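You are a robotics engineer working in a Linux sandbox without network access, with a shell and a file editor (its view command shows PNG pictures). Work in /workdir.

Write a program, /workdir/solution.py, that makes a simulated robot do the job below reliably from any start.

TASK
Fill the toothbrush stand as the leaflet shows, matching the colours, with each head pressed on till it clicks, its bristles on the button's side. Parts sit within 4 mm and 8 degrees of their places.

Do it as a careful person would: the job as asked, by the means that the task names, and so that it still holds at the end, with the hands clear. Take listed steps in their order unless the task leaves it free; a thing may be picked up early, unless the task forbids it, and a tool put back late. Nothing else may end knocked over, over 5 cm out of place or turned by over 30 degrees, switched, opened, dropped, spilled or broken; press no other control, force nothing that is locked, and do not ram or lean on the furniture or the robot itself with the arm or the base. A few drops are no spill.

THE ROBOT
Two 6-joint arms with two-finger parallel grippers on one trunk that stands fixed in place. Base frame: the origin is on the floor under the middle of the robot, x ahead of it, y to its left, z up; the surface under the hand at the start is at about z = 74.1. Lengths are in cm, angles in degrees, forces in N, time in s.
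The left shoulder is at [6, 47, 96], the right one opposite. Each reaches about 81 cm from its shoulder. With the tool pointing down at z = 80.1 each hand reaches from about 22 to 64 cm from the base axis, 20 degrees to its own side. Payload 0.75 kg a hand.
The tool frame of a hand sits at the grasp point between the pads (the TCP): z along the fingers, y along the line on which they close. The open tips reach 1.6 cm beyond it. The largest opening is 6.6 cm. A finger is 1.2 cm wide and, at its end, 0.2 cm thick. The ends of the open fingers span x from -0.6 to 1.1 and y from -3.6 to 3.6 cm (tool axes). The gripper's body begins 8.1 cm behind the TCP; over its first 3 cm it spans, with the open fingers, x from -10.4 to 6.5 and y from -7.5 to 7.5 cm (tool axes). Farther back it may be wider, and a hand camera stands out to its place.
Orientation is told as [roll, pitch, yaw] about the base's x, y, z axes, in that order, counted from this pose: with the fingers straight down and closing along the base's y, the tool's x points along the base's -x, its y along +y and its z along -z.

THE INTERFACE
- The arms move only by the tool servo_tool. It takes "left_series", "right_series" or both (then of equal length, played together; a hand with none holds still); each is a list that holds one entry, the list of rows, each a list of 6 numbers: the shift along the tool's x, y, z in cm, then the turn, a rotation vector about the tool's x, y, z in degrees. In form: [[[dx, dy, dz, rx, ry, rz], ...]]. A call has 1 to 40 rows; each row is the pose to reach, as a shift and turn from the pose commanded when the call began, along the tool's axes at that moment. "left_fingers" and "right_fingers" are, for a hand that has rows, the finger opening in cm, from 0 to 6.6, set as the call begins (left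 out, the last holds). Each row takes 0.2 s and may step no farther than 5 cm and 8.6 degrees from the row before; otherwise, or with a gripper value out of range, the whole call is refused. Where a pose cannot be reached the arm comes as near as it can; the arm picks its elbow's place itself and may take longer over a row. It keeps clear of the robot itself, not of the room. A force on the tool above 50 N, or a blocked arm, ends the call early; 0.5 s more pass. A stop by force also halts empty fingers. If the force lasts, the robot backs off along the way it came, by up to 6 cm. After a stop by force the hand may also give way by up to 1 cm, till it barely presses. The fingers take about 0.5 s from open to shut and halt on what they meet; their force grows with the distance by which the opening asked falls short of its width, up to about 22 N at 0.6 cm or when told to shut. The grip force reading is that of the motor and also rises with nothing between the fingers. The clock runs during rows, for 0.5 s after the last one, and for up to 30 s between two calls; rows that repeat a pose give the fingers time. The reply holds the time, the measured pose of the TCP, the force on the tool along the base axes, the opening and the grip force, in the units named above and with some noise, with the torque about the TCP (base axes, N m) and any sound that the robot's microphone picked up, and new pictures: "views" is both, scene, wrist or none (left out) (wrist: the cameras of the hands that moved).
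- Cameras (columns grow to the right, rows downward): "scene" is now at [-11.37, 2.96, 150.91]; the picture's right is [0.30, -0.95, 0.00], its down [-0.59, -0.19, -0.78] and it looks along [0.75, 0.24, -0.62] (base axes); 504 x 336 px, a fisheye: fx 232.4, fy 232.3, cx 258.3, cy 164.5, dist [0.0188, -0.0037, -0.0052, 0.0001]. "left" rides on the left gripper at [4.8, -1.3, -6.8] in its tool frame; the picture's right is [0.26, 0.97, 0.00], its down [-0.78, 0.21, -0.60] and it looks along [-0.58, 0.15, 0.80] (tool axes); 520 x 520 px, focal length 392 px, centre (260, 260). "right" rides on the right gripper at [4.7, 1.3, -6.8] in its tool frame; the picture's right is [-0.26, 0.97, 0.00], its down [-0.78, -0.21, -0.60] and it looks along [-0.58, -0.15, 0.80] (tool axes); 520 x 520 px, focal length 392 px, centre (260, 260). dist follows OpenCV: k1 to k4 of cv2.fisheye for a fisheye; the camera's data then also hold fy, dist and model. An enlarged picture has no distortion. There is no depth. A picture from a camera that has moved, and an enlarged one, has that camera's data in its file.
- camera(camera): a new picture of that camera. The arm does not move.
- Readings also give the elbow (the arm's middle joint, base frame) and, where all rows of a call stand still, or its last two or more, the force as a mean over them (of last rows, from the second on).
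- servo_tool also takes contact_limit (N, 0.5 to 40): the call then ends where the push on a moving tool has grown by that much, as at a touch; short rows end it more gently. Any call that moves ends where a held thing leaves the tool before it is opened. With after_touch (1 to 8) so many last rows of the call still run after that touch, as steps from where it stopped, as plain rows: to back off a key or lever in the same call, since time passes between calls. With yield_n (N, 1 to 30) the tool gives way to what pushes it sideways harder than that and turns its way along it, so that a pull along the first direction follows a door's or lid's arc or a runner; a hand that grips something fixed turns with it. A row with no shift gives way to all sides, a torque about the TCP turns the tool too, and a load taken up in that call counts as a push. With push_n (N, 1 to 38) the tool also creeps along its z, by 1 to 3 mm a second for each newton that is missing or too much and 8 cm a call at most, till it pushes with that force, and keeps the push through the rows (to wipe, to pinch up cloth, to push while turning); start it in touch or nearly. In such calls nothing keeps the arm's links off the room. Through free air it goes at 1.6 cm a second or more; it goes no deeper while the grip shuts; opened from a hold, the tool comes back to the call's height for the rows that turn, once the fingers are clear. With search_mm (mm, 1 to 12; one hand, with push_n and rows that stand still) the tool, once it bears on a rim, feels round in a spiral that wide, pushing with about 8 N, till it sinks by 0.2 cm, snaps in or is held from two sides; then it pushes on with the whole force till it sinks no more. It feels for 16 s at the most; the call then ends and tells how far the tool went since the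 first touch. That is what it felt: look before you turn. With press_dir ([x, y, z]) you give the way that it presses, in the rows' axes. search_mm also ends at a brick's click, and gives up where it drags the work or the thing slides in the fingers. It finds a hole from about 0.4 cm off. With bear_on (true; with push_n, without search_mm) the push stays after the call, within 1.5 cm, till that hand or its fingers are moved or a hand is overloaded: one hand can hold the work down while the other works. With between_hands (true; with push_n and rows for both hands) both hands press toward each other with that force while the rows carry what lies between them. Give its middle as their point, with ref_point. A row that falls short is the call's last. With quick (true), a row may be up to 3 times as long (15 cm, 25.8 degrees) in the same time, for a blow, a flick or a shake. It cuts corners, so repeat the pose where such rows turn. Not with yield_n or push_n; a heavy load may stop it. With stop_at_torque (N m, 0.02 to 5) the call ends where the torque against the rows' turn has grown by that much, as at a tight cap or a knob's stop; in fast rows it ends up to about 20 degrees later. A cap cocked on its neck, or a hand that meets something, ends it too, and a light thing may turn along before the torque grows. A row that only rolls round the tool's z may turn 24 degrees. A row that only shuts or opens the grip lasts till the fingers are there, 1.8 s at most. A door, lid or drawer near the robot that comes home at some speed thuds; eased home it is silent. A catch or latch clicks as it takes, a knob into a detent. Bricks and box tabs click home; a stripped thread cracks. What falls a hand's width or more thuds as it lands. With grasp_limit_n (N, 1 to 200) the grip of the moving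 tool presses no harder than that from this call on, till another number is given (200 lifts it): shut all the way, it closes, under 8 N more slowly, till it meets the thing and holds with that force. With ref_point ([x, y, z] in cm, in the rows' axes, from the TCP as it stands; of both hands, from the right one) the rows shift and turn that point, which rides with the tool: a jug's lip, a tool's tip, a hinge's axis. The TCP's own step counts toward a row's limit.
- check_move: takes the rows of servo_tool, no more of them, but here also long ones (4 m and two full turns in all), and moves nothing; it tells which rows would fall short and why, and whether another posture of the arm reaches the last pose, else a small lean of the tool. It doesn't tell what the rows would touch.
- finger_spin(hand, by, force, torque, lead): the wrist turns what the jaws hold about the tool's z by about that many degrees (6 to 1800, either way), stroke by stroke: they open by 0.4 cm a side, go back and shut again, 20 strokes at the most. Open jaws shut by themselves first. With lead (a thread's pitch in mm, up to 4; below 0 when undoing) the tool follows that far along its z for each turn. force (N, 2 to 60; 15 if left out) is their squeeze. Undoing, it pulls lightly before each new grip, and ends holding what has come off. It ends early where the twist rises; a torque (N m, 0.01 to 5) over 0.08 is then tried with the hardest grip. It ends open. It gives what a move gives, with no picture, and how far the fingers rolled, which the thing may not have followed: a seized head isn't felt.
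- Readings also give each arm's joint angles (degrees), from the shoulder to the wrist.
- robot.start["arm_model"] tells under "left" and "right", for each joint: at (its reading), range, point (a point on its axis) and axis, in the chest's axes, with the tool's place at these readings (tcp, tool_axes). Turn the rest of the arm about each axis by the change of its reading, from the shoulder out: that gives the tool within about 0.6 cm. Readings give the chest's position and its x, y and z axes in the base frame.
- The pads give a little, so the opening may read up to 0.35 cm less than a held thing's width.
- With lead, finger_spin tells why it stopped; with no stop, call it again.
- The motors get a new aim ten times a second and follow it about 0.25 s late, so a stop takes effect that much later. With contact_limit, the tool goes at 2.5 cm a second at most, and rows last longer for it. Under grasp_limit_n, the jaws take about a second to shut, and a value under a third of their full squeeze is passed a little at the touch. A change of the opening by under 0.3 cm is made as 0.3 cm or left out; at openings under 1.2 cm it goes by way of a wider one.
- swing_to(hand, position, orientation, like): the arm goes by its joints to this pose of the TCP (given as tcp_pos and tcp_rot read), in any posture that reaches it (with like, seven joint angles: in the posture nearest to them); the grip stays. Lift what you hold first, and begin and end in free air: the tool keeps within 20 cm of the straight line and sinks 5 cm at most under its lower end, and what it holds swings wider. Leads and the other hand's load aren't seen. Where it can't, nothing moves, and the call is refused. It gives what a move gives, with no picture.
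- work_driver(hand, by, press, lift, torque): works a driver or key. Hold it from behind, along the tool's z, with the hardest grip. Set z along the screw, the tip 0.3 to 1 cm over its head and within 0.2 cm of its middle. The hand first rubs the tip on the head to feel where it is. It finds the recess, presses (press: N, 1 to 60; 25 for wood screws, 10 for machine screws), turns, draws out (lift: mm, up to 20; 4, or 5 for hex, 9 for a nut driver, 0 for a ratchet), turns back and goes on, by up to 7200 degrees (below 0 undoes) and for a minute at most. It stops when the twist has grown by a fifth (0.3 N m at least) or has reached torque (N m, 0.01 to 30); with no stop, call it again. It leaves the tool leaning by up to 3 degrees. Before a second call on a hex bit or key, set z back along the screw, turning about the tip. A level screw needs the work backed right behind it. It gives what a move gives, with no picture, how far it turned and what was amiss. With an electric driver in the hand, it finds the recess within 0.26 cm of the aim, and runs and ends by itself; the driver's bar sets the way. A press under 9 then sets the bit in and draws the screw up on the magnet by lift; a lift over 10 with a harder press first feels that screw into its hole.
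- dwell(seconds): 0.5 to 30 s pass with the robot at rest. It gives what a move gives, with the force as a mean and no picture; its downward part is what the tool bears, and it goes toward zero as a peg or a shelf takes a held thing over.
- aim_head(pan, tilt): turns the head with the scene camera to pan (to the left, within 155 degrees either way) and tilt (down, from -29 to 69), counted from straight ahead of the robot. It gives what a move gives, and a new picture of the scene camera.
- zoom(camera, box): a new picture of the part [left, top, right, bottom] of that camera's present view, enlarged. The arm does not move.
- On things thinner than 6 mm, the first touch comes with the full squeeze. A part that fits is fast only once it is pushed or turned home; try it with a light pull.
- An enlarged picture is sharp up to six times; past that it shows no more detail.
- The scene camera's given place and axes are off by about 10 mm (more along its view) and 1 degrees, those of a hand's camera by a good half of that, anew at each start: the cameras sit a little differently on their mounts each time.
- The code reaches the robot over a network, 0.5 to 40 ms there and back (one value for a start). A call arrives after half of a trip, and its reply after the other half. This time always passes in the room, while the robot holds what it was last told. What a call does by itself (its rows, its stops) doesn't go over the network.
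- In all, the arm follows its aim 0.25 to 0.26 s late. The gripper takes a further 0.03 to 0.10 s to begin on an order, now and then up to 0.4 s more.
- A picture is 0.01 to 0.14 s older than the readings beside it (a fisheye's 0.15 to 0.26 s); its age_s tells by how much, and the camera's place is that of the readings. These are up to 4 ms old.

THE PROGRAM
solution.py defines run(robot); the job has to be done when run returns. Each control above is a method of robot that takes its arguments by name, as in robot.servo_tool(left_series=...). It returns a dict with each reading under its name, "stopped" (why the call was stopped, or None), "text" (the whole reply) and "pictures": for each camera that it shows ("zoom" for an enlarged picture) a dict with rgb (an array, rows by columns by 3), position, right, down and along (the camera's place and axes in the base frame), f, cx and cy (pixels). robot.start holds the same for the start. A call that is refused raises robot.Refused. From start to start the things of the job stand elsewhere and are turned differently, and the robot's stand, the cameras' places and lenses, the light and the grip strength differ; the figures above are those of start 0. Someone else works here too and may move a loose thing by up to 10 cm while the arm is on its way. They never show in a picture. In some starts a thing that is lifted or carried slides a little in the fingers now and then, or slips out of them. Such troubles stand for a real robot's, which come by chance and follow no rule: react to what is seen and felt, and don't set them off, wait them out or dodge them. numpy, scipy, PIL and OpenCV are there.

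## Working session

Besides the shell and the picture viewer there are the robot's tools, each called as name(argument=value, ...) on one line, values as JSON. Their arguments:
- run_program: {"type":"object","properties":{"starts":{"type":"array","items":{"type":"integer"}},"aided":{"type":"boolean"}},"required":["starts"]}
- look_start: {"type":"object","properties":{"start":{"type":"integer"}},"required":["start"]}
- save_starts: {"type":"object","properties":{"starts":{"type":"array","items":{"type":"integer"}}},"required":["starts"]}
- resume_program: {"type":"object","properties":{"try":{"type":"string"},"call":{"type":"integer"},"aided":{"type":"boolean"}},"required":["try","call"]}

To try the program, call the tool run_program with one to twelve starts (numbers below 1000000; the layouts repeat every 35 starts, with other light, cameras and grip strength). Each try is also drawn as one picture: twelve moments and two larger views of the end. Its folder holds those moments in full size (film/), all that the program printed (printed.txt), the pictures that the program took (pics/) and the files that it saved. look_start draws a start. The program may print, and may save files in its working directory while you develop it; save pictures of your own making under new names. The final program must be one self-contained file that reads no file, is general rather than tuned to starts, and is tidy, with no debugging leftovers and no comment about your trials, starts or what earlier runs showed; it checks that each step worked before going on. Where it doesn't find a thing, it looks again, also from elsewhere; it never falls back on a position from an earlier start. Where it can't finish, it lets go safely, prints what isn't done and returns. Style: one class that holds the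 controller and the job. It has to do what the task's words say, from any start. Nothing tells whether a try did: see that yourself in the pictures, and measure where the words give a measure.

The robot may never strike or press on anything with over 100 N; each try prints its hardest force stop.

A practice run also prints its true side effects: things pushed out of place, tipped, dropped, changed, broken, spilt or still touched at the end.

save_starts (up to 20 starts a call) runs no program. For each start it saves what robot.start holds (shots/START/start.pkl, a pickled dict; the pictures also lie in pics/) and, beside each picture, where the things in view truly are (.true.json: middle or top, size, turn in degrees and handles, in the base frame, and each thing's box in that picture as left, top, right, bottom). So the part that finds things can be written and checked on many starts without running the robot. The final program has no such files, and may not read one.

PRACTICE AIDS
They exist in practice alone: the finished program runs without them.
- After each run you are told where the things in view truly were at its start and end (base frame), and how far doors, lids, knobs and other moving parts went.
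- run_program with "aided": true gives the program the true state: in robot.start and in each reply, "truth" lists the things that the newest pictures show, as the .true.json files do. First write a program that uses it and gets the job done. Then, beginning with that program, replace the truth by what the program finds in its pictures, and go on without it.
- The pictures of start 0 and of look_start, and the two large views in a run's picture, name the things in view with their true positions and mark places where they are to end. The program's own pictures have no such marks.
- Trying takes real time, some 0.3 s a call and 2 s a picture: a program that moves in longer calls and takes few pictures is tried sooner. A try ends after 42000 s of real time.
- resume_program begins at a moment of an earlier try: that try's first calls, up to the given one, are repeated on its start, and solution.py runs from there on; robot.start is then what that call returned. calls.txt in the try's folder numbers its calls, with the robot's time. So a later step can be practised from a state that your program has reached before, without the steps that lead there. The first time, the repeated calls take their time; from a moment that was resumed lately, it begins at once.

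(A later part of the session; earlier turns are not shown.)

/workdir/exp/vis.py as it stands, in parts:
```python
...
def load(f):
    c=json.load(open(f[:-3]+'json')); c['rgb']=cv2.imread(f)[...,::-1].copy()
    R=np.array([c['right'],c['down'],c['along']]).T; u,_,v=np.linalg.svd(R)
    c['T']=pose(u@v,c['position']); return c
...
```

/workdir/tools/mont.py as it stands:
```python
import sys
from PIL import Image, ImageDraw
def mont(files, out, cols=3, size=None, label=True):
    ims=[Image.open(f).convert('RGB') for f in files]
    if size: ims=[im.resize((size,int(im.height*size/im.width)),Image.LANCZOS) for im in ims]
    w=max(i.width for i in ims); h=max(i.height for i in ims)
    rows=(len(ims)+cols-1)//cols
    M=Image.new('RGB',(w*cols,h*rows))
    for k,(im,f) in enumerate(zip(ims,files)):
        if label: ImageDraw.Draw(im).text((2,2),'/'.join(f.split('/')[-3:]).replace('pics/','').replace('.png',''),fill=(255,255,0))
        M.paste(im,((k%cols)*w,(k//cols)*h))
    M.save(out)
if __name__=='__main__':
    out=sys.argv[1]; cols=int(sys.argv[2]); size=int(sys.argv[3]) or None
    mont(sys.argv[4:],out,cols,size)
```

```bash
mkdir -p /workdir/src && cd /workdir && cat > src/a_geometry.py <<'EOF'
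"""Fills the toothbrush stand as its leaflet shows.

The stand's eight holes serve as a target to calibrate both arms and all cameras.  Each part
is found by its colours, located by fitting its outline in several pictures, carried along a
planned path (by way of the mat where it needs another grip or the other hand), measured
again in the fingers, set into its place and checked there.

Lengths are in cm, angles in degrees.  A pose is a 4 x 4 matrix.  A part's z runs up its axis
from its foot; the button of a handle and the bristles of a head point along its -x.  The
stand's origin is the middle of its top, with x to its back and y to its left.
"""
import heapq
import itertools
from types import SimpleNamespace as Record

import cv2
import numpy as np
from numpy.linalg import inv, norm
from scipy.optimize import least_squares
from scipy.spatial import ConvexHull
from scipy.spatial.transform import Rotation

X, Y, Z = 0, 1, 2
UP = np.array([0.0, 0.0, 1.0])


# ---------------------------------------------------------------------------- geometry

def shift(*place):
    """The pose(s) that shift by a vector, or by x, y and z."""
    place = np.stack(np.broadcast_arrays(*place), -1) if len(place) == 3 else np.asarray(place[0])
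    pose = np.tile(np.eye(4), place.shape[:-1] + (1, 1))
    pose[..., :3, 3] = place
    return pose


def turn(axis, degrees):
    """The pose(s) that turn about a coordinate axis."""
    angle, i, j = np.radians(degrees), (axis + 1) % 3, (axis + 2) % 3
    pose = np.tile(np.eye(4), np.shape(angle) + (1, 1))
    pose[..., i, i] = pose[..., j, j] = np.cos(angle)
    pose[..., j, i], pose[..., i, j] = np.sin(angle), -np.sin(angle)
    return pose


def twist(step):
    """The pose of a shift and a rotation vector."""
    pose = shift(step[:3])
    pose[:3, :3] = Rotation.from_rotvec(step[3:6], degrees=True).as_matrix()
    return pose


def untwist(pose):
    return np.r_[pose[:3, 3], Rotation.from_matrix(pose[:3, :3]).as_rotvec(degrees=True)]


def apply(pose, points):
    """A point, or a list of points, carried by each of the poses."""
    points = np.asarray(points, float)
    if points.ndim == 1:
        return pose[..., :3, :3] @ points + pose[..., :3, 3]
    return points @ np.swapaxes(pose[..., :3, :3], -1, -2) + pose[..., None, :3, 3]


def unit(vector):
    return vector / (norm(vector, axis=-1, keepdims=True) + 1e-12)


def angle_between(a, b):
    return np.degrees(np.arccos(np.clip((unit(a) * unit(b)).sum(-1), -1, 1)))


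def ramp(value, zero, one):
    return np.clip((value - zero) / (one - zero), 0, 1)


def grid(*values):
    """All combinations of the values, one to a row."""
    return np.array(list(itertools.product(*values)), float)


def solid(*points):
    """The convex hull of the points, as planes and a bounding ball."""
    points = np.vstack(points)
    middle = (points.min(0) + points.max(0)) / 2
    planes = np.unique(ConvexHull(points).equations.round(4), axis=0)
    return Record(planes=planes, middle=middle, radius=norm(points - middle, axis=1).max())


def placed(solids, pose):
    back = inv(pose)
    return [Record(planes=s.planes @ back, middle=apply(pose, s.middle), radius=s.radius) for s in solids]


def gap(solids, points, limit):
    """How far each point is from the nearest solid, up to its limit."""
    limit = np.broadcast_to(limit, points.shape[:-1]).ravel()
    flat = points.reshape(-1, 3)
    least, square = limit.astype(float), (flat ** 2).sum(1)
    for s in solids:
        near = np.flatnonzero(square - flat @ (2 * s.middle) + s.middle @ s.middle < (s.radius + limit) ** 2)
        if len(near):
            least[near] = np.minimum(least[near], (s.planes[:, :3] @ flat[near].T + s.planes[:, 3:]).max(0))
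    return least.reshape(points.shape[:-1])


def hidden(solids, eye, points, grow):
    """Which points the solids, grown by a margin, hide from the eye."""
    covered, rays = np.zeros(len(points), bool), unit(points - eye)
    for s in solids:
        away = s.middle - eye
        near = np.flatnonzero(away @ away - (rays @ away) ** 2 < (s.radius + 2 * abs(grow)) ** 2)
        if len(near):
            at_eye = (s.planes @ np.r_[eye, 1] - grow)[:, None]
            fall = s.planes[:, :3] @ (eye - points[near]).T + 1e-9
            enter = np.where(fall > 0, at_eye / fall, 0).max(0)
            leave = np.where(fall < 0, at_eye / fall, 1).min(0)
            covered[near] |= enter < leave
    return covered


# ---------------------------------------------------------------------------- the arms

SHOULDER = np.array([6.0, -47.0, 96.0])
UPPER_ARM, FOREARM, HAND = np.array([5.955, 0.0, 30.0]), 30.0, 19.98
JOINT_RANGE = np.array([[-100, -70, 22, -150, 12, -160], [125, 66, 160, 150, 120, 160]], float)
WIDEST, FINGERTIP = 6.6, 1.6


def links(sign, joints):
    """Poses of the upper arm, the forearm and the tool, seen from the shoulder."""
    q = np.moveaxis(joints, -1, 0)
    upper = turn(Z, sign * q[0]) @ turn(Y, q[1])
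    fore = upper @ shift(UPPER_ARM) @ turn(Y, q[2])
    tool = fore @ shift(0, 0, FOREARM) @ turn(Z, sign * q[3]) @ turn(Y, q[4]) @ turn(Z, sign * q[5])
    return upper, fore, tool @ shift(0, 0, HAND)


def solve_joints(sign, tool):
    """Joints for tool pose(s) seen from the shoulder; out of reach, the elbow comes out of range."""
    wrist = tool[..., :3, 3] - HAND * tool[..., :3, 2]
    upper, kink = norm(UPPER_ARM), np.arctan2(UPPER_ARM[X], UPPER_ARM[Z])
    bend = np.arccos(np.clip(((wrist ** 2).sum(-1) - upper ** 2 - FOREARM ** 2) / (2 * upper * FOREARM), -1, 1))
    lean = np.arctan2(np.hypot(wrist[..., X], wrist[..., Y]), wrist[..., Z])
    lean = lean - np.arctan2(FOREARM * np.sin(bend), upper + FOREARM * np.cos(bend))
    swing = np.arctan2(wrist[..., Y], wrist[..., X])
    rest = turn(Y, -np.degrees(lean + bend)) @ turn(Z, -np.degrees(swing)) @ tool
    return np.degrees(np.stack([
        sign * swing, lean - kink, bend + kink, sign * np.arctan2(rest[..., 1, 2], rest[..., 0, 2]),
        np.arccos(np.clip(rest[..., 2, 2], -1, 1)), sign * np.arctan2(rest[..., 2, 1], -rest[..., 2, 0])], -1))


def joint_room(joints):
    """Degrees left to the nearest end of a joint's range."""
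    return np.minimum(joints - JOINT_RANGE[0], JOINT_RANGE[1] - joints).min(-1)


def hand_balls(opening):
    """Balls (x, y, z, radius) in tool axes that fill the gripper."""
    balls = []
    for z in (1.45, 1.0, 0.4, -0.3, -1.2, -2.3, -3.8, -5.8):
        half_width, radius = np.interp(z, (-5, FINGERTIP), (2.9, 0.6)), np.interp(z, (-5, -2, 0, 1.6), (1.3, .75, .35, .1))
        balls += [(x * (half_width - radius), y * (opening / 2 + radius), z, radius) for x in (-1, 0, 1) for y in (-1, 1)]
    rail = grid((-1.9, 1.2), np.linspace(-6.3, 6.3, 6), [-8.9], [2.1])
    cameras = np.vstack([grid([5.1], (-1.5, 1.5), [-8.4], [1.9]), grid((-9.4, -5.5), [0], [-11.8], [3.4])])
    return np.vstack([balls, rail, cameras, grid([-0.6], [0], (-12.5, -16, -20), [4.2])])


FINGERS = [[solid(grid((-.6, .6), (0, .2 * y), [FINGERTIP]), grid((-2.6, 2.9), (.45 * y, 2.5 * y), (-5, -7.5)))]
           for y in (-1, 1)]
HAND_BODY = [solid(grid((-3.3, 2.6), (-7.5, 7.5), (-10.3, -7.8))), solid(grid((-11.6, -3), (-2.3, 2.3), (-14, -9.5))),
             solid(grid((-4.2, 2.5), (-3.5, 3.5), (-22, -10)))]
HAND_CAMERA = [solid(grid((2.5, 6.5), (-2.8, 2.8), (-9.6, -7.2)))]
LIMB = [solid(grid((-3, 3), (-3.5, 3.5), (-2, 32)))]
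LIMB_BALLS = grid([0], [0], np.arange(0, 30, 4.0), [4.0])
TRUNK = [solid(grid((-25, 17), (-65, 65), (0, 83.5))), solid(grid((-25, 2), (-15, 15), (0, 170)))] + [
    solid(apply(shift(SHOULDER * (1, sign, 1)) @ turn(Z, np.arange(0, 360, 30)), grid([12], [0], (-15, -2))).reshape(-1, 3))
    for sign in (-1, 1)]
EOF
cat > src/b_shapes.py <<'EOF'


# ---------------------------------------------------------------------------- the things

# x, y and radius of the stand's holes: the front row, then the back row, each from the left.
HOLES = np.array([[-2.95, 9.6, 1.54], [-2.95, 3.2, 1.54], [-2.95, -3.2, 1.54], [-2.95, -9.6, 1.54],
                  [2.95, 9.6, 1.69], [2.95, 3.2, 1.93], [2.95, -3.2, 1.53], [2.95, -9.6, 2.53]])
STAND_X, STAND_Y, STAND_HEIGHT, HOLE_DEPTH, MAT_THICKNESS = (-6.0, 6.5), (-13.25, 13.25), 2.6, 2.0, 0.85


def hole_rims(grow=0.0):
    """32 points round each hole of a stand of unit size."""
    circle = turn(Z, np.arange(32) * 360 / 32)[:, :3, 0]
    return (HOLES[:, None] * (1, 1, 0) + (HOLES[:, None, 2:] + grow) * circle).reshape(-1, 3)
EOF
cat > src/c_vision.py <<'EOF'


# ---------------------------------------------------------------------------- pictures

def camera_pose(picture):
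    axes = np.array([picture['right'], picture['down'], picture['along']]).T
    return twist(np.r_[picture['position'], Rotation.from_matrix(axes).as_rotvec(degrees=True)])


def project(view, points, pose=None):
    pose = view.pose if pose is None else pose
    seen = (points - pose[:3, 3]) @ pose[:3, :3]
    return seen[..., :2] / np.maximum(seen[..., 2:], 0.01) * view.f + view.centre


def rays(view, pixels):
    flat = (np.asarray(pixels, float) - view.centre) / view.f
    return flat @ view.pose[:3, :2].T + view.pose[:3, 2]


def at_height(view, pixels, height):
    ray = rays(view, pixels)
    return view.pose[:3, 3] + ray * (height - view.pose[Z, 3]) / np.minimum(ray[..., 2:], -0.01)


def in_frame(view, pixels, border):
    return ((pixels > border) & (pixels < np.array(view.rgb.shape[1::-1]) - 1 - border)).all(-1)


def sample(image, pixels):
    """The image's values at pixel places given as an array of at least two dimensions."""
    places = pixels.reshape(-1, pixels.shape[-2], 2).astype(np.float32)
    values = cv2.remap(image, places, None, cv2.INTER_LINEAR, borderMode=cv2.BORDER_REPLICATE)
    return values.reshape(pixels.shape[:-1] + image.shape[2:])


def blur(image, sigma):
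    return cv2.GaussianBlur(image.astype(np.float32), (0, 0), sigma)


def match_stand(view, height):
    """The likeness, pose and size of the best match for the stand with its top at that height."""
    step = 0.4
    xs, ys = np.arange(15, 85, step), np.arange(-55, 55, step)
    level = project(view, grid(xs, ys, [height])).reshape(len(xs), len(ys), 2)
    image = sample(np.log(blur(view.rgb.mean(2), 2) + 20), level)
    span = np.arange(-42, 43) * step
    around, best = grid(span, span, [0]), (-1,)
    for yaw, size in itertools.product(np.arange(-40, 41, 2.0), np.arange(0.85, 1.16, 0.03)):
        local = apply(turn(Z, -yaw), around)[:, :2] / size
        outside = (np.abs(local - (np.mean(STAND_X), 0)) - (np.ptp(STAND_X) / 2, STAND_Y[1])).max(1)
        hole = (norm(local[:, None] - HOLES[:, :2], axis=2) < HOLES[:, 2]).any(1)
        pattern = np.where(outside < 0, 1 - 0.8 * hole, 0)
        pattern = np.where(outside < 1, pattern - pattern[outside < 1].mean(), 0)
        match = cv2.filter2D(image, -1, (pattern / np.abs(pattern).sum()).reshape(len(span), -1))
        i, j = np.unravel_index(match.argmax(), match.shape)
        if match[i, j] > best[0]:
            best = match[i, j], shift(xs[i], ys[j], height) @ turn(Z, yaw), size
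    return best


def sight_holes(view, pose, reach):
    """The camera's pose against the stand of unit size, from the rims of its holes.

    The search begins within reach pixels of the given pose.  Gives the pose and a matrix that
    weighs departures from it, or None where too little of the rims is seen.
    """
    rims, grey = hole_rims(), view.rgb.mean(2)
    soft, moves, best = np.log(blur(grey, 1.5) + 20), grid(*[np.arange(-reach, reach + 1, 3)] * 2)[:, None], (-1,)
    for roll, closer in itertools.product(np.linspace(-1, 1, 5) * reach / 12, np.linspace(-1, 1, 3) * reach / 50):
        guess = pose @ twist([0, 0, closer, 0, 0, roll])
        outer, inner = (sample(soft, project(view, hole_rims(g)[::2], guess) + moves) for g in (0.5, -0.5))
        score = np.clip(outer - inner, -0.3, 0.3).mean(1)
        if score.max() > best[0]:
            best = score.max(), guess, moves[score.argmax()]
    _, pose, move = best
    wanted = project(view, rims, pose) + move
    pose = pose @ twist(least_squares(
        lambda x: np.r_[0.05 * (project(view, rims, pose @ twist(x)) - wanted).ravel(), x[:3]], np.zeros(6)).x)
    light, rows = blur((grey / 255) ** 2.2, 0.6), np.arange(len(rims))
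    for width in (8, 5, 3, 2):
        pixels = project(view, rims, pose)
        loops = pixels.reshape(len(HOLES), -1, 2)
        normal = unit((np.roll(loops, 1, 1) - np.roll(loops, -1, 1)).reshape(-1, 2)[:, ::-1] * (1, -1))
        steps = np.arange(-width - 1, width + 1.1, 0.5)
        line = sample(light, pixels[:, None] + steps[:, None] * normal[:, None])
        rise = line[:, 4:] - line[:, :-4]
        k = np.clip(rise.argmax(1), 1, rise.shape[1] - 2)
        before, peak, after = (rise[rows, k + i] for i in (-1, 0, 1))
        offset = steps[k + 2] + np.clip((before - after) / (before - 2 * peak + after - 1e-9), -2, 2) / 4
        edge = pixels + normal * offset[:, None]
        good = (peak > 0.12 * line[rows, k + 4]) & in_frame(view, edge, 3)
        if good.sum() < 100:
            return None
        fit = least_squares(lambda x: ((project(view, rims, pose @ twist(x)) - edge) * normal).sum(1)[good] + x[6],
                            np.zeros(7), loss='cauchy', f_scale=width / 6)
        pose = pose @ twist(fit.x)
    if (np.abs(fit.fun) < 0.6).sum() < 130:
        return None
    spread = 0.04 * inv(fit.jac.T @ fit.jac)[:6, :6] + np.diag([0.02] * 3 + [0.03] * 3) ** 2
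    return Record(pose=pose, weight=np.linalg.cholesky(inv(spread)).T, count=(np.abs(fit.fun) < 0.6).sum(), bias=fit.x[6])
EOF
cat > src/d_motion.py <<'EOF'


class StandFiller:
    """The controller and the job.  A step that doesn't work out raises RuntimeError."""

    def __init__(self, robot):
        self.robot = robot
        self.readings = dict(robot.start)
        self.random = np.random.default_rng(1)
        self.arms = [self.new_arm('left', -1), self.new_arm('right', 1)]
        self.lens = robot.start['pictures']['scene']
        self.scene_mount = np.eye(4)
        self.stand, self.size = None, 1.0
        self.furniture, self.unknown, self.parts = list(TRUNK), [], []

    def new_arm(self, name, sign):
        shoulder = shift(SHOULDER * (1, sign, 1))
        arm = Record(name=name, sign=sign, shoulder=shoulder, base=shoulder, offsets=np.zeros(6), mount=np.eye(4),
                     opening=WIDEST, load=None, adrift=True, lens=self.robot.start['pictures'][name])
        arm.command = self.read_pose(arm)
        arm.camera = inv(arm.command) @ camera_pose(arm.lens)
        return arm

    # ------------------------------------------------------------------------ moving

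    def call(self, control, **arguments):
        reply = getattr(self.robot, control)(**arguments)
        self.readings.update(reply)
        return reply

    def other(self, arm):
        return self.arms[arm is self.arms[0]]

    def read_pose(self, arm):
        """The tool's pose as the motors tell it."""
        roll, pitch, yaw = self.readings[f'{arm.name}_tcp_rot']
        return shift(self.readings[f'{arm.name}_tcp_pos']) @ turn(Z, yaw) @ turn(Y, pitch) @ turn(X, roll) @ turn(Y, 180)

    def joints(self, arm):
        return np.delete(self.readings[f'{arm.name}_joint angles'], 2).astype(float)

    def width(self, arm):
        return self.readings[f'{arm.name}_width']

    def told(self, arm, joints):
        """The pose that has to be commanded to get these joints."""
        return arm.shoulder @ links(arm.sign, joints)[2]

    def true(self, arm, joints):
        """The pose that the tool truly has at these joints."""
        return arm.base @ links(arm.sign, joints + arm.offsets)[2]

    def joints_for(self, arm, tool):
        return solve_joints(arm.sign, inv(arm.base) @ tool) - arm.offsets

    def correction(self, arm, joints):
        return self.true(arm, joints) @ inv(self.told(arm, joints))

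    def tool(self, arm):
        """Where the tool truly is."""
        return self.correction(arm, self.joints(arm)) @ self.read_pose(arm)

    def play(self, arm, commands, opening=None, **options):
        """Commands the poses one after the other."""
        if opening is not None:
            arm.opening = options[f'{arm.name}_fingers'] = float(opening)
        for first in range(0, len(commands), 40):
            batch = commands[first:first + 40]
            rows = [untwist(inv(arm.command) @ pose).tolist() for pose in batch]
            reply = self.call('servo_tool', **{f'{arm.name}_series': [rows]}, **options)
            arm.command = batch[-1]
            if reply['stopped'] or 'out of reach' in reply['text']:
                arm.command, arm.adrift = self.read_pose(arm), True
                raise RuntimeError(f"the {arm.name} arm stopped early ({reply['stopped'] or 'out of reach'})")
        return reply

    def anchor(self, arm):
        """Makes the commanded pose known again; rows count from it.  Only in free air."""
        if arm.adrift:
            position, orientation = (list(map(float, self.readings[f'{arm.name}_tcp_{key}'])) for key in ('pos', 'rot'))
            pose = self.read_pose(arm)
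            self.call('swing_to', hand=arm.name, position=position, orientation=orientation,
                      like=list(map(float, self.readings[f'{arm.name}_joint angles'])))
            arm.command, arm.adrift = pose, False

    def commanded_joints(self, arm):
        return solve_joints(arm.sign, inv(arm.shoulder) @ arm.command)

    def sweep(self, arm, stops, opening=None):
        """Goes by the joints through the stops, easing in and out of each."""
        commands, here = [], self.commanded_joints(arm)
        for there in stops:
            path = self.told(arm, np.linspace(here, there, 21))
            steps = np.array([untwist(inv(a) @ b) for a, b in zip(path, path[1:])])
            pace = max(norm(steps[:, :3], axis=1).max() / (3.2 if arm.load else 4.5), norm(steps[:, 3:], axis=1).max() / 8,
                       np.abs(there - here).max() / 200)
            ease = (1 - np.cos(np.linspace(0, np.pi, int(32 * pace) + 4)[1:, None])) / 2
            commands += [*self.told(arm, here + ease * (there - here)), path[-1]]
            here = there
        self.play(arm, commands, opening)

    def arm_solids(self, arm, camera=True):
        upper, fore, _ = (arm.base @ link for link in links(arm.sign, self.joints(arm) + arm.offsets))
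        tool = self.tool(arm)
        solids = placed(HAND_BODY + HAND_CAMERA * camera, tool) + placed(LIMB, fore) + placed(LIMB, upper)
        for side, finger in zip((-1, 1), FINGERS):
            solids += placed(finger, tool @ shift(0, side * self.width(arm) / 2, 0))
        return solids

    def part_solids(self, but=()):
        return [s for part in self.parts if part.pose is not None and not any(part is p for p in but)
                for s in placed(part.shape.solids, part.pose)]

    def obstacles(self, arm, but=()):
        return self.furniture + self.unknown + self.arm_solids(self.other(arm)) + self.part_solids([arm.load, *but])

    def clearance(self, arm, joints, balls, obstacles, limit):
        """The least room between the obstacles and the arm, with those balls on its tool, for each posture."""
        _, fore, tool = (arm.base @ link for link in links(arm.sign, joints + arm.offsets))
        centres = np.concatenate([apply(tool, balls[:, :3]), apply(fore, LIMB_BALLS[:, :3])], -2)
        radii = np.r_[balls[:, 3], LIMB_BALLS[:, 3]]
        return (gap(obstacles, centres, radii + limit) - radii).min(-1)

    def route(self, arm, goal, opening):
        """Stops that lead from the present joints to the goal, clear of everything."""
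        obstacles, balls = self.obstacles(arm), np.vstack([hand_balls(w) for w in {opening, self.width(arm)}])
        if arm.load:
            held = arm.load.shape.balls
            balls = np.vstack([balls, np.c_[apply(arm.hold, held[:, :3]), held[:, 3]]])
        ends = np.array([self.joints(arm), goal])
        tools = self.true(arm, ends)
        inward = unit((arm.base[:3, 3] - tools[:, :3, 3]) * (1, 1, 0))
        detours = np.vstack([self.joints_for(arm, shift(UP * up + inward * back) @ tools)
                             for up in (3, 6, 10, 15, 21, 28) for back in (0, 5, 12)])
        detours = np.vstack([detours, detours + self.random.normal(0, 6, detours.shape)])
        nodes = np.vstack([ends, detours[joint_room(detours) > 0]])
        end_room = self.clearance(arm, ends, balls, obstacles, 2.0) - 0.25

        def length(a, b):
            return norm((nodes[a] - nodes[b]) * (1.1, 1.1, 0.8, 0.35, 0.4, 0.25))

        def free(a, b):
            path = np.linspace(nodes[a], nodes[b], int(length(a, b)) + 3)
            from_ends = norm(self.true(arm, path)[:, None, :3, 3] - tools[:, :3, 3], axis=2)
            needed = np.minimum((end_room + 0.2 * np.maximum(from_ends - 3, 0)).min(1), 1.7)
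            return (self.clearance(arm, path, balls, obstacles, 2.0) >= needed).all()

        queue, reached = [(0.0, 0.0, [0])], set()
        while queue:
            _, cost, path = heapq.heappop(queue)
            if path[-1] in reached or (len(path) > 1 and not free(*path[-2:])):
                continue
            if path[-1] == 1:
                return nodes[path[1:]]
            reached.add(path[-1])
            for node in set(range(len(nodes))) - reached:
                so_far = cost + length(path[-1], node) + 8
                heapq.heappush(queue, (so_far + length(node, 1), so_far, path + [node]))
        raise RuntimeError(f'no clear way for the {arm.name} arm')

    def travel(self, arm, goal, opening=None):
        self.sweep(arm, self.route(arm, goal, self.width(arm) if opening is None else opening), opening)

    def park(self, arm):
        if np.abs(self.joints(arm) - arm.rest).max() > 3:
            self.travel(arm, arm.rest)
        self.anchor(arm)
EOF
cat > src/e_look.py <<'EOF'

    # ------------------------------------------------------------------------ looking

    def photo(self, arm=None, box=None):
        """A picture of an arm's camera, or of the scene camera, with its calibrated pose."""
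        name = arm.name if arm else 'scene'
        reply = self.call('camera', camera=name) if box is None else self.call('zoom', camera=name, box=list(map(float, box)))
        picture = reply['pictures'][name if box is None else 'zoom']
        view = Record(rgb=np.array(picture['rgb'], np.uint8), f=picture['f'], told=camera_pose(picture), arm=arm,
                      centre=np.array([picture['cx'], picture['cy']]) - 0.5, joints=self.joints(arm) if arm else None,
                      robot=TRUNK + [s for a in self.arms for s in self.arm_solids(a, camera=a is not arm)])
        view.pose = self.view_pose(view)
        return view

    def view_pose(self, view):
        if view.arm:
            return self.correction(view.arm, view.joints) @ view.told @ view.arm.mount
        return view.told @ self.scene_mount

    def zoom_box(self, arm, points):
        """The square in a camera's picture that takes in the points, or None if they are out of view."""
        lens = arm.lens if arm else self.lens
        pose = self.tool(arm) @ arm.camera @ arm.mount if arm else camera_pose(lens) @ self.scene_mount
        seen = apply(inv(pose), points)
        flat = seen[:, :2] / np.maximum(seen[:, 2:], 0.1)
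        if lens.get('model') == 'fisheye':
            flat = cv2.fisheye.distortPoints(flat[None], np.eye(3), np.array(lens['dist'], float))[0]
        pixels, frame = flat * lens['f'] + (lens['cx'], lens['cy']), np.array(np.shape(lens['rgb'])[1::-1])
        low, high = np.clip(pixels.min(0), 0, frame), np.clip(pixels.max(0), 0, frame)
        if (high - low).min() < 2:
            return None
        half = np.clip((high - low).max(), frame.max() / 6, frame.min() - 1) / 2
        middle = np.clip((low + high) / 2, half + 0.1, frame - half - 0.1)
        return np.r_[middle - half, middle + half]

    def panorama(self):
        """A sharp picture of the whole table, pieced together from enlargements of the scene camera."""
        middle, side = np.array([self.lens['cx'], self.lens['cy'] - 10]), np.shape(self.lens['rgb'])[1] / 6
        wide = self.photo(box=np.r_[middle - (1.8 * side, side), middle + (1.8 * side, side)])
        view = Record(**{**vars(wide), 'f': 1250.0, 'centre': np.array([920.0, 500.0])})
        frame = (1840, 880)

        def spread(tile, image):
            scale = view.f / tile.f
            return cv2.warpAffine(image.astype(np.float32), np.c_[scale * np.eye(2), view.centre - scale * tile.centre], frame)

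        rough = spread(wide, wide.rgb)
        total, weights = rough * 1e-3, np.full(frame[::-1], 1e-3, np.float32)
        for place in grid((-1.3, -0.44, 0.44, 1.3), (-0.43, 0.43)):
            tile = self.photo(box=np.r_[middle + (place - 0.5) * side, middle + (place + 0.5) * side])
            rows, columns = (ramp(np.minimum(np.arange(n), np.arange(n)[::-1]), 2, 25) for n in tile.rgb.shape[:2])
            weight, image = spread(tile, np.outer(rows, columns)), spread(tile, tile.rgb)
            usable = (weight > 0.5) & (rough[..., 1] > 30) & (np.maximum(rough, image).max(2) < 235)
            gain = rough[usable].sum() / image[usable].sum() if usable.any() else 1
            total += image * (gain * weight[..., None])
            weights += weight
        view.rgb = np.clip(total / weights[..., None] + 0.5, 0, 255).astype(np.uint8)
        return view

    def viewpoints(self, arm, point, distances, count=2500):
        """Clear postures in which the hand's camera shows the point above its fingers."""
        def draw(low, high):
            return self.random.uniform(low, high, count)

        cameras = (shift(point) @ turn(Z, draw(-180, 180)) @ turn(Y, draw(125, 178)) @ shift(0, 0, -draw(*distances))
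                   @ turn(Z, draw(20, 160)) @ turn(X, -17))
        joints = self.joints_for(arm, cameras @ inv(arm.camera @ arm.mount))
        joints = joints[joint_room(joints) > 6]
        return joints[self.clearance(arm, joints, hand_balls(WIDEST), self.obstacles(arm), 2.5) > 2]

    def find_stand(self):
        """Folds the arms out of the view and finds the stand with the scene camera."""
        for arm in self.arms:
            joints = self.joints(arm)
            arm.rest = np.array([-15.0, -28, 112, 0, 75, 0])
            self.sweep(arm, [np.array([joints[0], -25, 100, 0, 100, joints[5]]), arm.rest], WIDEST)
            self.anchor(arm)
        for pan, tilt in ((0, 52), (15, 48), (-15, 48)):
            self.lens = self.call('aim_head', pan=pan, tilt=tilt)['pictures']['scene']
            self.call('dwell', seconds=0.5)
            view = self.panorama()
            _, self.stand, self.size = match_stand(view, TABLE_HEIGHT + MAT_THICKNESS + STAND_HEIGHT)
            if self.sight_stand(view, 18):
                return view
        raise RuntimeError('the stand is not to be seen')

    def against_stand(self, pose):
        pose = inv(self.stand) @ pose
        pose[:3, 3] /= self.size
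        return pose

    def sight_stand(self, view, reach):
        view.sight = sight_holes(view, self.against_stand(view.pose), reach)
        return view.sight is not None

    def calibrate(self, scene):
        """Finds the arms' joint offsets, the cameras' mounts and the stand's pose and size from many views."""
        stand, size, views = self.stand, self.size, [scene]
        arm_prior = [2, 2, 2, 3, 3, 3] + [0.2, 0.2, 0.2, 0.4, 0.4, 0.01] + [0.6, 0.6, 0.9, 0.4, 0.4, 0.4]
        prior = np.array([2, 2, 2, 3, 0.04] + [1, 1, 1.5, 1, 1, 1] + arm_prior * 2)

        def misfit(x):
            values = x * prior
            self.stand, self.size = stand @ shift(values[:3]) @ turn(Z, values[3]), size * (1 + values[4])
            self.scene_mount = twist(values[5:11])
            for each, (offsets, base, mount) in zip(self.arms, values[11:].reshape(2, 3, 6)):
                each.offsets, each.base, each.mount = offsets, each.shoulder @ twist(base), twist(mount)
            return np.concatenate([x] + [v.sight.weight @ untwist(inv(v.sight.pose) @ self.against_stand(self.view_pose(v)))
                                         for v in views])

        self.unknown = placed([solid(grid((-80, 80), (-90, 90), (-20, 15))), solid(grid((9, 80), (-45, 45), (-20, 30)))], stand)
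        estimate = np.zeros(len(prior))
        for arm in self.arms:
            options = self.viewpoints(arm, stand[:3, 3], (24, 38), 12000)
            options = options[(np.abs(options[:, [3, 5]]).max(1) < 95) & (options[:, 4] < 100)]
            weight, seen = np.array([2, 1.5, 1.5, 0.7, 1, 0.7]), 0
            for _ in range(3):
                tour = [options[self.random.integers(len(options))]]
                while len(tour) < 11 - seen:
                    tour.append(options[norm((options[:, None] - tour) * weight, axis=2).min(1).argmax()])
                while tour:
                    self.travel(arm, tour.pop(norm(tour - self.joints(arm), axis=1).argmin()))
                    view = self.photo(arm)
                    if self.sight_stand(view, 75 if seen < 3 else 36):
                        views.append(view)
                        seen += 1
                        estimate = least_squares(misfit, estimate, max_nfev=3).x
                        misfit(estimate)
                if seen >= 9:
                    break
            else:
                raise RuntimeError(f'the {arm.name} camera does not make out the stand')
            self.park(arm)
        misfit(least_squares(misfit, estimate, loss='soft_l1', f_scale=3, max_nfev=12).x)
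        for view in views:
            view.pose = self.view_pose(view)
        return views[1:]
EOF
sed -i 's/^STAND_X, STAND_Y.*/&\nTABLE_HEIGHT = 74.1/' src/b_shapes.py
cat > src/z_dev.py <<'EOF'


import pickle, time, traceback
np.set_printoptions(precision=2, suppress=True, linewidth=200)
class Dev(StandFiller):
    def __init__(s, robot):
        super().__init__(robot); s.log = []; s.store = []; s.truth = {}; s.t0=time.time(); s.out=open('dev.txt','w')
        s.rec('start', {}, robot.start)
    def say(s,*a): print('#%d %.0fs'%(len(s.log)-1,s.readings['time_s']),*a,file=s.out,flush=True)
    def rec(s, name, kw, r):
        d = {k: v for k, v in r.items() if k != 'pictures'}
        d['pictures'] = {k: {a: b for a, b in v.items() if a != 'rgb'} for k, v in r.get('pictures', {}).items()}
        s.log.append((name, kw, d, time.time()))
    def call(s, control, **kw):
        r = super().call(control, **kw); s.rec(control, kw, r)
        extra = [t for t in r['text'].split('\n') if not t.startswith(('time_s', 'left_', 'right_', 'chest', 'head', 'left joints', 'right joints'))]
        if extra and control not in ('zoom', 'camera'): s.say(control, extra)
        return r
    def photo(s, arm=None, box=None):
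        v = super().photo(arm, box); v.n = len(s.log) - 1; return v
    def panorama(s):
        v = super().panorama(); v.file = 'pano%d.png' % v.n; cv2.imwrite(v.file, v.rgb[..., ::-1]); return v
    def slim(s, v): return Record(**{k: (x.name if k == 'arm' and x else x) for k, x in vars(v).items() if k in ('f','centre','pose','told','joints','robot','arm','n','file','sight')})
    def save(s): pickle.dump(s.log, open('log.pkl', 'wb')); pickle.dump(s.store, open('store.pkl', 'wb'))
    def state(s): return dict(stand=s.stand, size=s.size, scene_mount=s.scene_mount, arms=[{k: v for k, v in vars(a).items() if k not in ('lens', 'load')} for a in s.arms])
EOF
cat > src/zz_collect.py <<'EOF'
    def work(s):
        scene = s.find_stand(); views = s.calibrate(scene)
        e = np.array([untwist(inv(v.sight.pose) @ s.against_stand(v.pose)) for v in views])
        print(len(views), 'res', e.std(0), 'size %.3f' % s.size, 'scene', untwist(s.scene_mount), 'cpu %.0f real %.0f' % (time.process_time(), time.time() - s.t0))
        s.say([v.sight.count for v in views], np.array([v.sight.bias for v in [scene]+views]))
        for a in s.arms: s.say(a.offsets, untwist(inv(a.shoulder) @ a.base), untwist(a.mount))
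        survey = []
        for arm in s.arms:
            for x, y in ((30, 32), (30, 8), (58, 15), (55, 34)):
                p = np.array([x, -arm.sign * y, s.stand[2, 3]]); o = s.viewpoints(arm, p, (36, 46), 6000)
                cam = (s.true(arm, o) @ arm.camera)[:, :3, 3]
                k = (angle_between(cam - p, UP) + .15 * norm(o - arm.rest, axis=1)).argmin()
                s.travel(arm, o[k]); survey.append(s.photo(arm))
            s.park(arm)
        scene.pose = s.view_pose(scene)
        s.store.append(('cal', s.state(), s.slim(scene), [s.slim(v) for v in views], [s.slim(v) for v in survey]))

def run(robot):
    d = Dev(robot)
    try: d.work()
    finally: d.save()
EOF
cat > make.sh <<'EOF'
#!/bin/bash
cd /workdir; cat src/[a-y]_*.py > main.py
if [ -n "$1" ]; then cat main.py src/z_dev.py src/zz_$1.py > solution.py; else cp main.py solution.py; fi
python3 -c "import solution"
EOF
chmod +x make.sh; ./make.sh collect; cat > /tmp/t.py <<'EOF'
import sys; sys.path.insert(0,'/workdir')
from main import *
import pickle
np.set_printoptions(precision=2, suppress=True, linewidth=200)
s=StandFiller(Record(start=pickle.load(open('shots/0/start.pkl','rb'))))
for a in s.arms:
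    print(untwist(inv(s.read_pose(a))@s.told(a,s.joints(a))), s.commanded_joints(a), a.camera)
    a.rest=np.array([-15.0, -28, 112, 0, 75, 0]); print(s.true(a,a.rest)[:3,3])
    T=s.told(a,a.rest); s.readings[a.name+'_tcp_pos']=T[:3,3]; s.readings[a.name+'_joint angles']=np.insert(a.rest,2,0)
for y in (-18,0,11):
  stand=shift(48,y,77.5)
  s.unknown = placed([solid(grid((-80, 80), (-90, 90), (-20, 15))), solid(grid((9, 80), (-45, 45), (-20, 30)))], stand)
  for a in s.arms:
    o=s.viewpoints(a,stand[:3,3],(24,38),12000); o=o[(np.abs(o[:, [3, 5]]).max(1) < 95) & (o[:, 4] < 100)]; print(y,len(o),o.min(0) if len(o) else 0,o.max(0) if len(o) else 0)
EOF
python3 /tmp/t.py
```

```text
[-0.01  0.03 -0.02  0.02 -0.01 -0.  ] [40.55  6.94 80.89 -0.   93.09 40.45] [[ 0.26 -0.77 -0.58  4.73]
 [ 0.97  0.21  0.15 -1.3 ]
 [ 0.   -0.6   0.8  -6.77]
 [ 0.    0.    0.    1.  ]]
[ 33.21  54.29 109.77]
[ 0.02 -0.01  0.05  0.1   0.13  0.  ] [55.3  32.21 52.76 -0.05 95.97 54.99] [[-0.26 -0.78 -0.58  4.73]
 [ 0.97 -0.21 -0.15  1.28]
 [ 0.   -0.6   0.8  -6.88]
 [ 0.    0.    0.    1.  ]]
[ 33.21 -54.29 109.77]
-18 123 [ 41.21  18.4   29.09 -31.8   32.37 -94.25] [79.71 49.87 89.67 29.78 82.62 92.34]
-18 1216 [ -3.   -29.01  45.9  -37.7   31.06 -94.76] [ 74.8   39.54 141.76  44.85 100.    94.77]
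0 677 [ 19.17  -7.39  28.37 -43.95  25.15 -94.67] [ 80.61  49.22 123.3   39.56  99.94  94.19]
0 660 [ 21.37  -5.93  28.1  -43.5   27.4  -94.93] [ 80.39  50.02 120.16  42.83  99.8   94.96]
11 1045 [  3.97 -20.28  36.85 -40.48  28.24 -94.86] [ 77.36  45.65 134.1   40.27  99.94  95.  ]
11 298 [ 36.     8.55  28.52 -35.5   32.37 -93.57] [ 77.46  50.09 102.22  31.29  94.01  93.88]
```

```bash
cd /workdir && python3 - <<'EOF'
p='src/e_look.py'; s=open(p).read()
s=s.replace("""            self.park(arm)
        misfit(""","""            aside = np.array([27, stand[Y, 3] / 3 - 44 * arm.sign, 109])
            toward = stand[:3, 3] - aside
            arm.rest = self.joints_for(arm, shift(aside) @ turn(Z, np.degrees(np.arctan2(toward[Y], toward[X]))) @ turn(Y, 140))
            self.park(arm)
        misfit(""")
open(p,'w').write(s)
p='src/zz_collect.py'; s=open(p).read()
s=s.replace("""            s.park(arm)
""","""            s.park(arm); survey.append(s.photo(arm))
""")
open(p,'w').write(s)
EOF
./make.sh collect
```

```text
(no output)
```

run_program(starts=[0,6], aided=true)

```text
start 0: the program ran to its end; ended at 167 s after 81 calls; force stops 0; side effects: none; picture: runs/012_start0/film.png
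truly, at the start (base frame, cm): blue toothbrush handle middle [44.9, -21.7, 82.4], turned -96.0 degrees; brush head cover middle [35.4, 33.7, 79.8], turned 146.0 degrees; pink toothbrush handle middle [48.6, 16.0, 82.4], turned -96.0 degrees; pink marker ring middle [34.8, -16.2, 75.4], turned 46.0 degrees; brush head cover middle [55.3, -22.9, 78.9], turned -6.0 degrees; green toothbrush handle middle [45.4, -16.6, 82.4], turned -96.0 degrees; brush head cover middle [59.1, 22.6, 78.9], turned -144.0 degrees; yellow toothbrush handle middle [49.2, 21.1, 82.4], turned -96.0 degrees; brush head cover middle [24.4, -13.4, 78.9], turned -162.0 degrees; mint toothpaste tube middle [33.8, 39.2, 80.5], turned -11.0 degrees; dental floss dispenser middle [27.4, -33.7, 77.4], turned 51.0 degrees; sand timer middle [59.4, 36.9, 78.1], turned 92.0 degrees; tooth mug middle [40.2, -38.0, 78.3], turned -31.0 degrees; new brush head middle [34.9, 17.4, 78.4], turned -96.0 degrees; new brush head middle [35.5, 22.5, 78.4], turned -96.0 degrees; new brush head middle [31.7, -15.2, 78.4], turned -96.0 degrees
truly, at the end (base frame, cm): blue toothbrush handle middle [44.9, -21.7, 82.4], turned -96.0 degrees; blue marker ring middle [31.1, 17.5, 75.0], turned -87.0 degrees; brush head cover middle [35.4, 33.7, 79.8], turned 146.0 degrees; pink toothbrush handle middle [48.6, 16.0, 82.4], turned -96.0 degrees; pink marker ring middle [34.8, -16.2, 75.4], turned 46.0 degrees; brush head cover middle [55.3, -22.9, 78.9], turned -6.0 degrees; green toothbrush handle middle [45.4, -16.6, 82.4], turned -96.0 degrees; green marker ring middle [30.9, 7.7, 75.4], turned 138.0 degrees; brush head cover middle [59.1, 22.6, 78.9], turned -144.0 degrees; yellow toothbrush handle middle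 [49.2, 21.1, 82.4], turned -96.0 degrees; yellow marker ring middle [32.9, 11.9, 75.4], turned -63.0 degrees; brush head cover middle [24.4, -13.4, 78.9], turned -162.0 degrees; mint toothpaste tube middle [33.8, 39.2, 80.5], turned -11.0 degrees; dental floss dispenser middle [27.4, -33.7, 77.4], turned 51.0 degrees; sand timer middle [59.4, 36.9, 78.1], turned 92.0 degrees; tooth mug middle [40.2, -38.0, 78.3], turned -31.0 degrees
22 res [0.02 0.02 0.01 0.02 0.03 0.03] size 1.012 scene [-0.59 -0.17  1.2  -0.33 -1.31 -0.57] cpu 13 real 98

start 6: the program ran to its end; ended at 167 s after 81 calls; force stops 0; side effects: none; picture: runs/012_start6/film.png
truly, at the start (base frame, cm): blue toothbrush handle middle [57.2, -12.3, 82.0], turned -79.0 degrees; blue marker ring middle [35.1, 12.5, 75.4], turned 50.0 degrees; brush head cover middle [59.2, 36.3, 78.7], turned -89.0 degrees; pink toothbrush handle middle [49.3, 27.3, 82.0], turned -79.0 degrees; pink marker ring middle [48.8, -7.1, 75.4], turned -37.0 degrees; brush head cover middle [74.0, -15.5, 78.7], turned -73.0 degrees; green toothbrush handle middle [56.1, -7.0, 82.0], turned -79.0 degrees; green marker ring middle [39.5, 25.5, 75.4], turned 178.0 degrees; brush head cover middle [48.3, 44.1, 79.5], turned -152.0 degrees; yellow toothbrush handle middle [48.2, 32.6, 82.0], turned -79.0 degrees; yellow marker ring middle [38.7, 7.7, 75.4], turned -114.0 degrees; brush head cover middle [34.4, -6.2, 78.7], turned -72.0 degrees; mint toothpaste tube middle [42.4, 39.2, 81.1], turned 105.0 degrees; dental floss dispenser middle [38.5, -23.3, 75.8], turned -83.0 degrees; sand timer middle [29.7, 8.9, 77.9], turned 69.0 degrees; tooth mug middle [50.3, -22.7, 78.5], turned 103.0 degrees
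truly, at the end (base frame, cm): blue toothbrush handle middle [57.2, -12.3, 82.0], turned -79.0 degrees; blue marker ring middle [35.1, 12.5, 75.4], turned 50.0 degrees; brush head cover middle [59.2, 36.3, 78.7], turned -89.0 degrees; pink toothbrush handle middle [49.3, 27.3, 82.0], turned -79.0 degrees; pink marker ring middle [48.8, -7.1, 75.4], turned -37.0 degrees; brush head cover middle [74.0, -15.5, 78.7], turned -73.0 degrees; green toothbrush handle middle [56.1, -7.0, 82.0], turned -79.0 degrees; green marker ring middle [39.5, 25.5, 75.4], turned 178.0 degrees; brush head cover middle [48.3, 44.1, 79.5], turned -152.0 degrees; yellow toothbrush handle middle [48.2, 32.6, 82.0], turned -79.0 degrees; yellow marker ring middle [38.7, 7.7, 75.4], turned -114.0 degrees; brush head cover middle [34.4, -6.2, 78.7], turned -72.0 degrees; mint toothpaste tube middle [42.4, 39.2, 81.1], turned 105.0 degrees; dental floss dispenser middle [38.5, -23.3, 75.8], turned -83.0 degrees; sand timer middle [29.7, 8.9, 77.9], turned 69.0 degrees; tooth mug middle [50.3, -22.7, 78.5], turned 103.0 degrees
22 res [0.02 0.02 0.02 0.04 0.04 0.02] size 0.962 scene [ 0.75 -0.6  -0.12 -1.03 -0.51 -1.34] cpu 13 real 98
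```

```bash
cd /workdir && cat runs/012_start0/dev.txt; python3 tools/mont.py /tmp/a.png 8 210 $(ls runs/012_start6/pics/*t.png | grep -v /000_); grep swing -B1 runs/012_start0/calls.txt
```

```text
#61 123s [np.int64(256), np.int64(228), np.int64(209), np.int64(232), np.int64(250), np.int64(243), np.int64(256), np.int64(256), np.int64(233), np.int64(243), np.int64(248), np.int64(256), np.int64(256), np.int64(244), np.int64(240), np.int64(253), np.int64(256), np.int64(234), np.int64(256), np.int64(253), np.int64(248), np.int64(235)] [-0.08 -0.27 -0.27 -0.27 -0.29 -0.27 -0.27 -0.27 -0.28 -0.28 -0.26 -0.25 -0.27 -0.28 -0.25 -0.26 -0.28 -0.29 -0.29 -0.28 -0.25 -0.27 -0.27]
#61 123s [ 1.01 -0.01  0.19 -4.33 -0.87 -1.04] [ 0.03 -0.26  0.07  0.3  -0.05 -0.  ] [-0.6  -0.7  -0.9   0.22 -0.31 -0.17]
#61 123s [ 0.97 -0.13 -0.44 -1.92 -1.78  1.29] [-0.04  0.2  -0.06 -0.11  0.38  0.  ] [-0.4   0.32 -0.51 -0.07 -0.09 -0.01]
1 5.1 s servo_tool
2 5.8 s swing_to
3 12.5 s servo_tool
4 13.2 s swing_to
```

View /tmp/a.png

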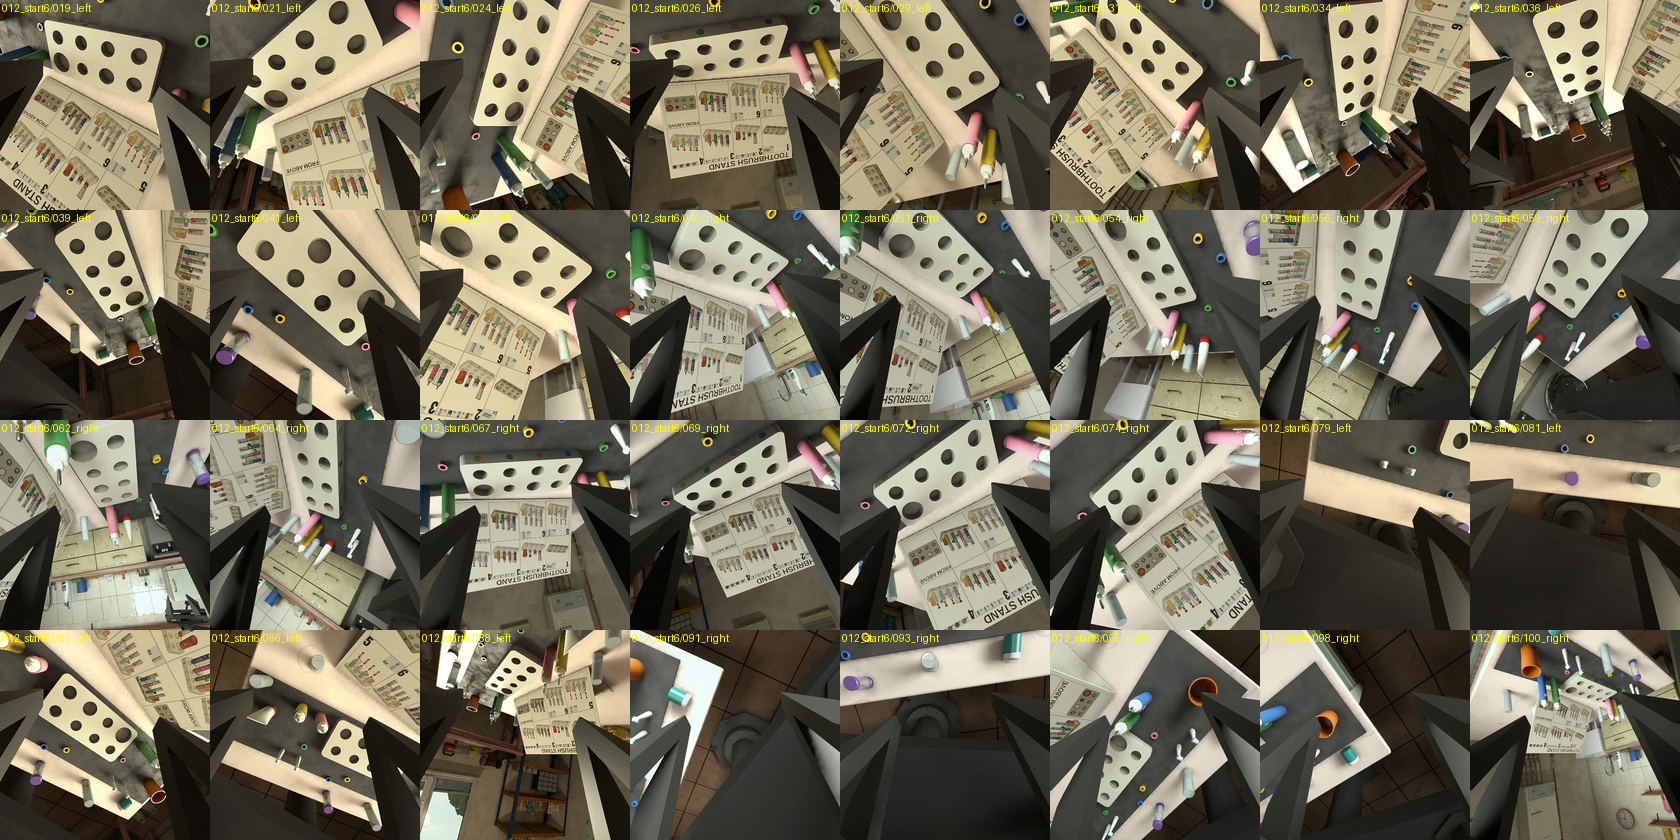

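```bash
cd /workdir && python3 - <<'EOF'
p='src/e_look.py'; s=open(p).read()
s=s.replace("(-20, 15))","(-20, 16))")
s+='''
    def survey(self, views, spots, count):
        """More pictures from each hand, chosen to show the spots that the views so far show least."""
        solids, taken = self.furniture + self.part_solids(), []

        def shown(view, blockers):
            eye = view.pose[:3, 3]
            return (in_frame(view, project(view, spots), 25) & ~hidden(blockers, eye, spots, 0)) * ramp(norm(spots - eye, axis=1), 75, 35)

        seen = sum(shown(view, view.robot + solids) for view in views)
        fingers = [s for side, finger in zip((-1, 1), FINGERS) for s in placed(finger, shift(0, side * WIDEST / 2, 0))]
        for arm in self.arms:
            for _ in range(count):
                need = 0.45 ** seen * (1.2 - ramp(arm.sign * spots[:, Y], -10, 10))
                options = np.vstack([self.viewpoints(arm, spot, (30, 46), 500)[:8]
                                     for spot in self.random.choice(spots, 25, p=need / need.sum())])
                gains = [shown(Record(pose=tool @ arm.camera, f=arm.lens['f'], centre=(arm.lens['cx'], arm.lens['cy']),
                                      rgb=arm.lens['rgb']), placed(fingers, tool) + solids) for tool in self.true(arm, options)]
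                if gains:
                    best = np.argmax(np.array(gains) @ need)
                    self.travel(arm, options[best], WIDEST)
                    taken.append(self.photo(arm))
                    seen = seen + gains[best]
            self.park(arm)
        return taken
'''
open(p,'w').write(s)
p='src/zz_collect.py'; s=open(p).read()
a=s.index("        survey = []"); b=s.index("        scene.pose")
s=s[:a]+"""        rest=[s.photo(a) for a in s.arms]
        survey=rest+s.survey(views+rest, grid(np.arange(20,76,4),np.arange(-48,49,4),[s.stand[2,3]+1]),3)
"""+s[b:]
s=s.replace("[v.sight.count for","[int(v.sight.count) for")
open(p,'w').write(s)
EOF
./make.sh collect
```

```text
(no output)
```

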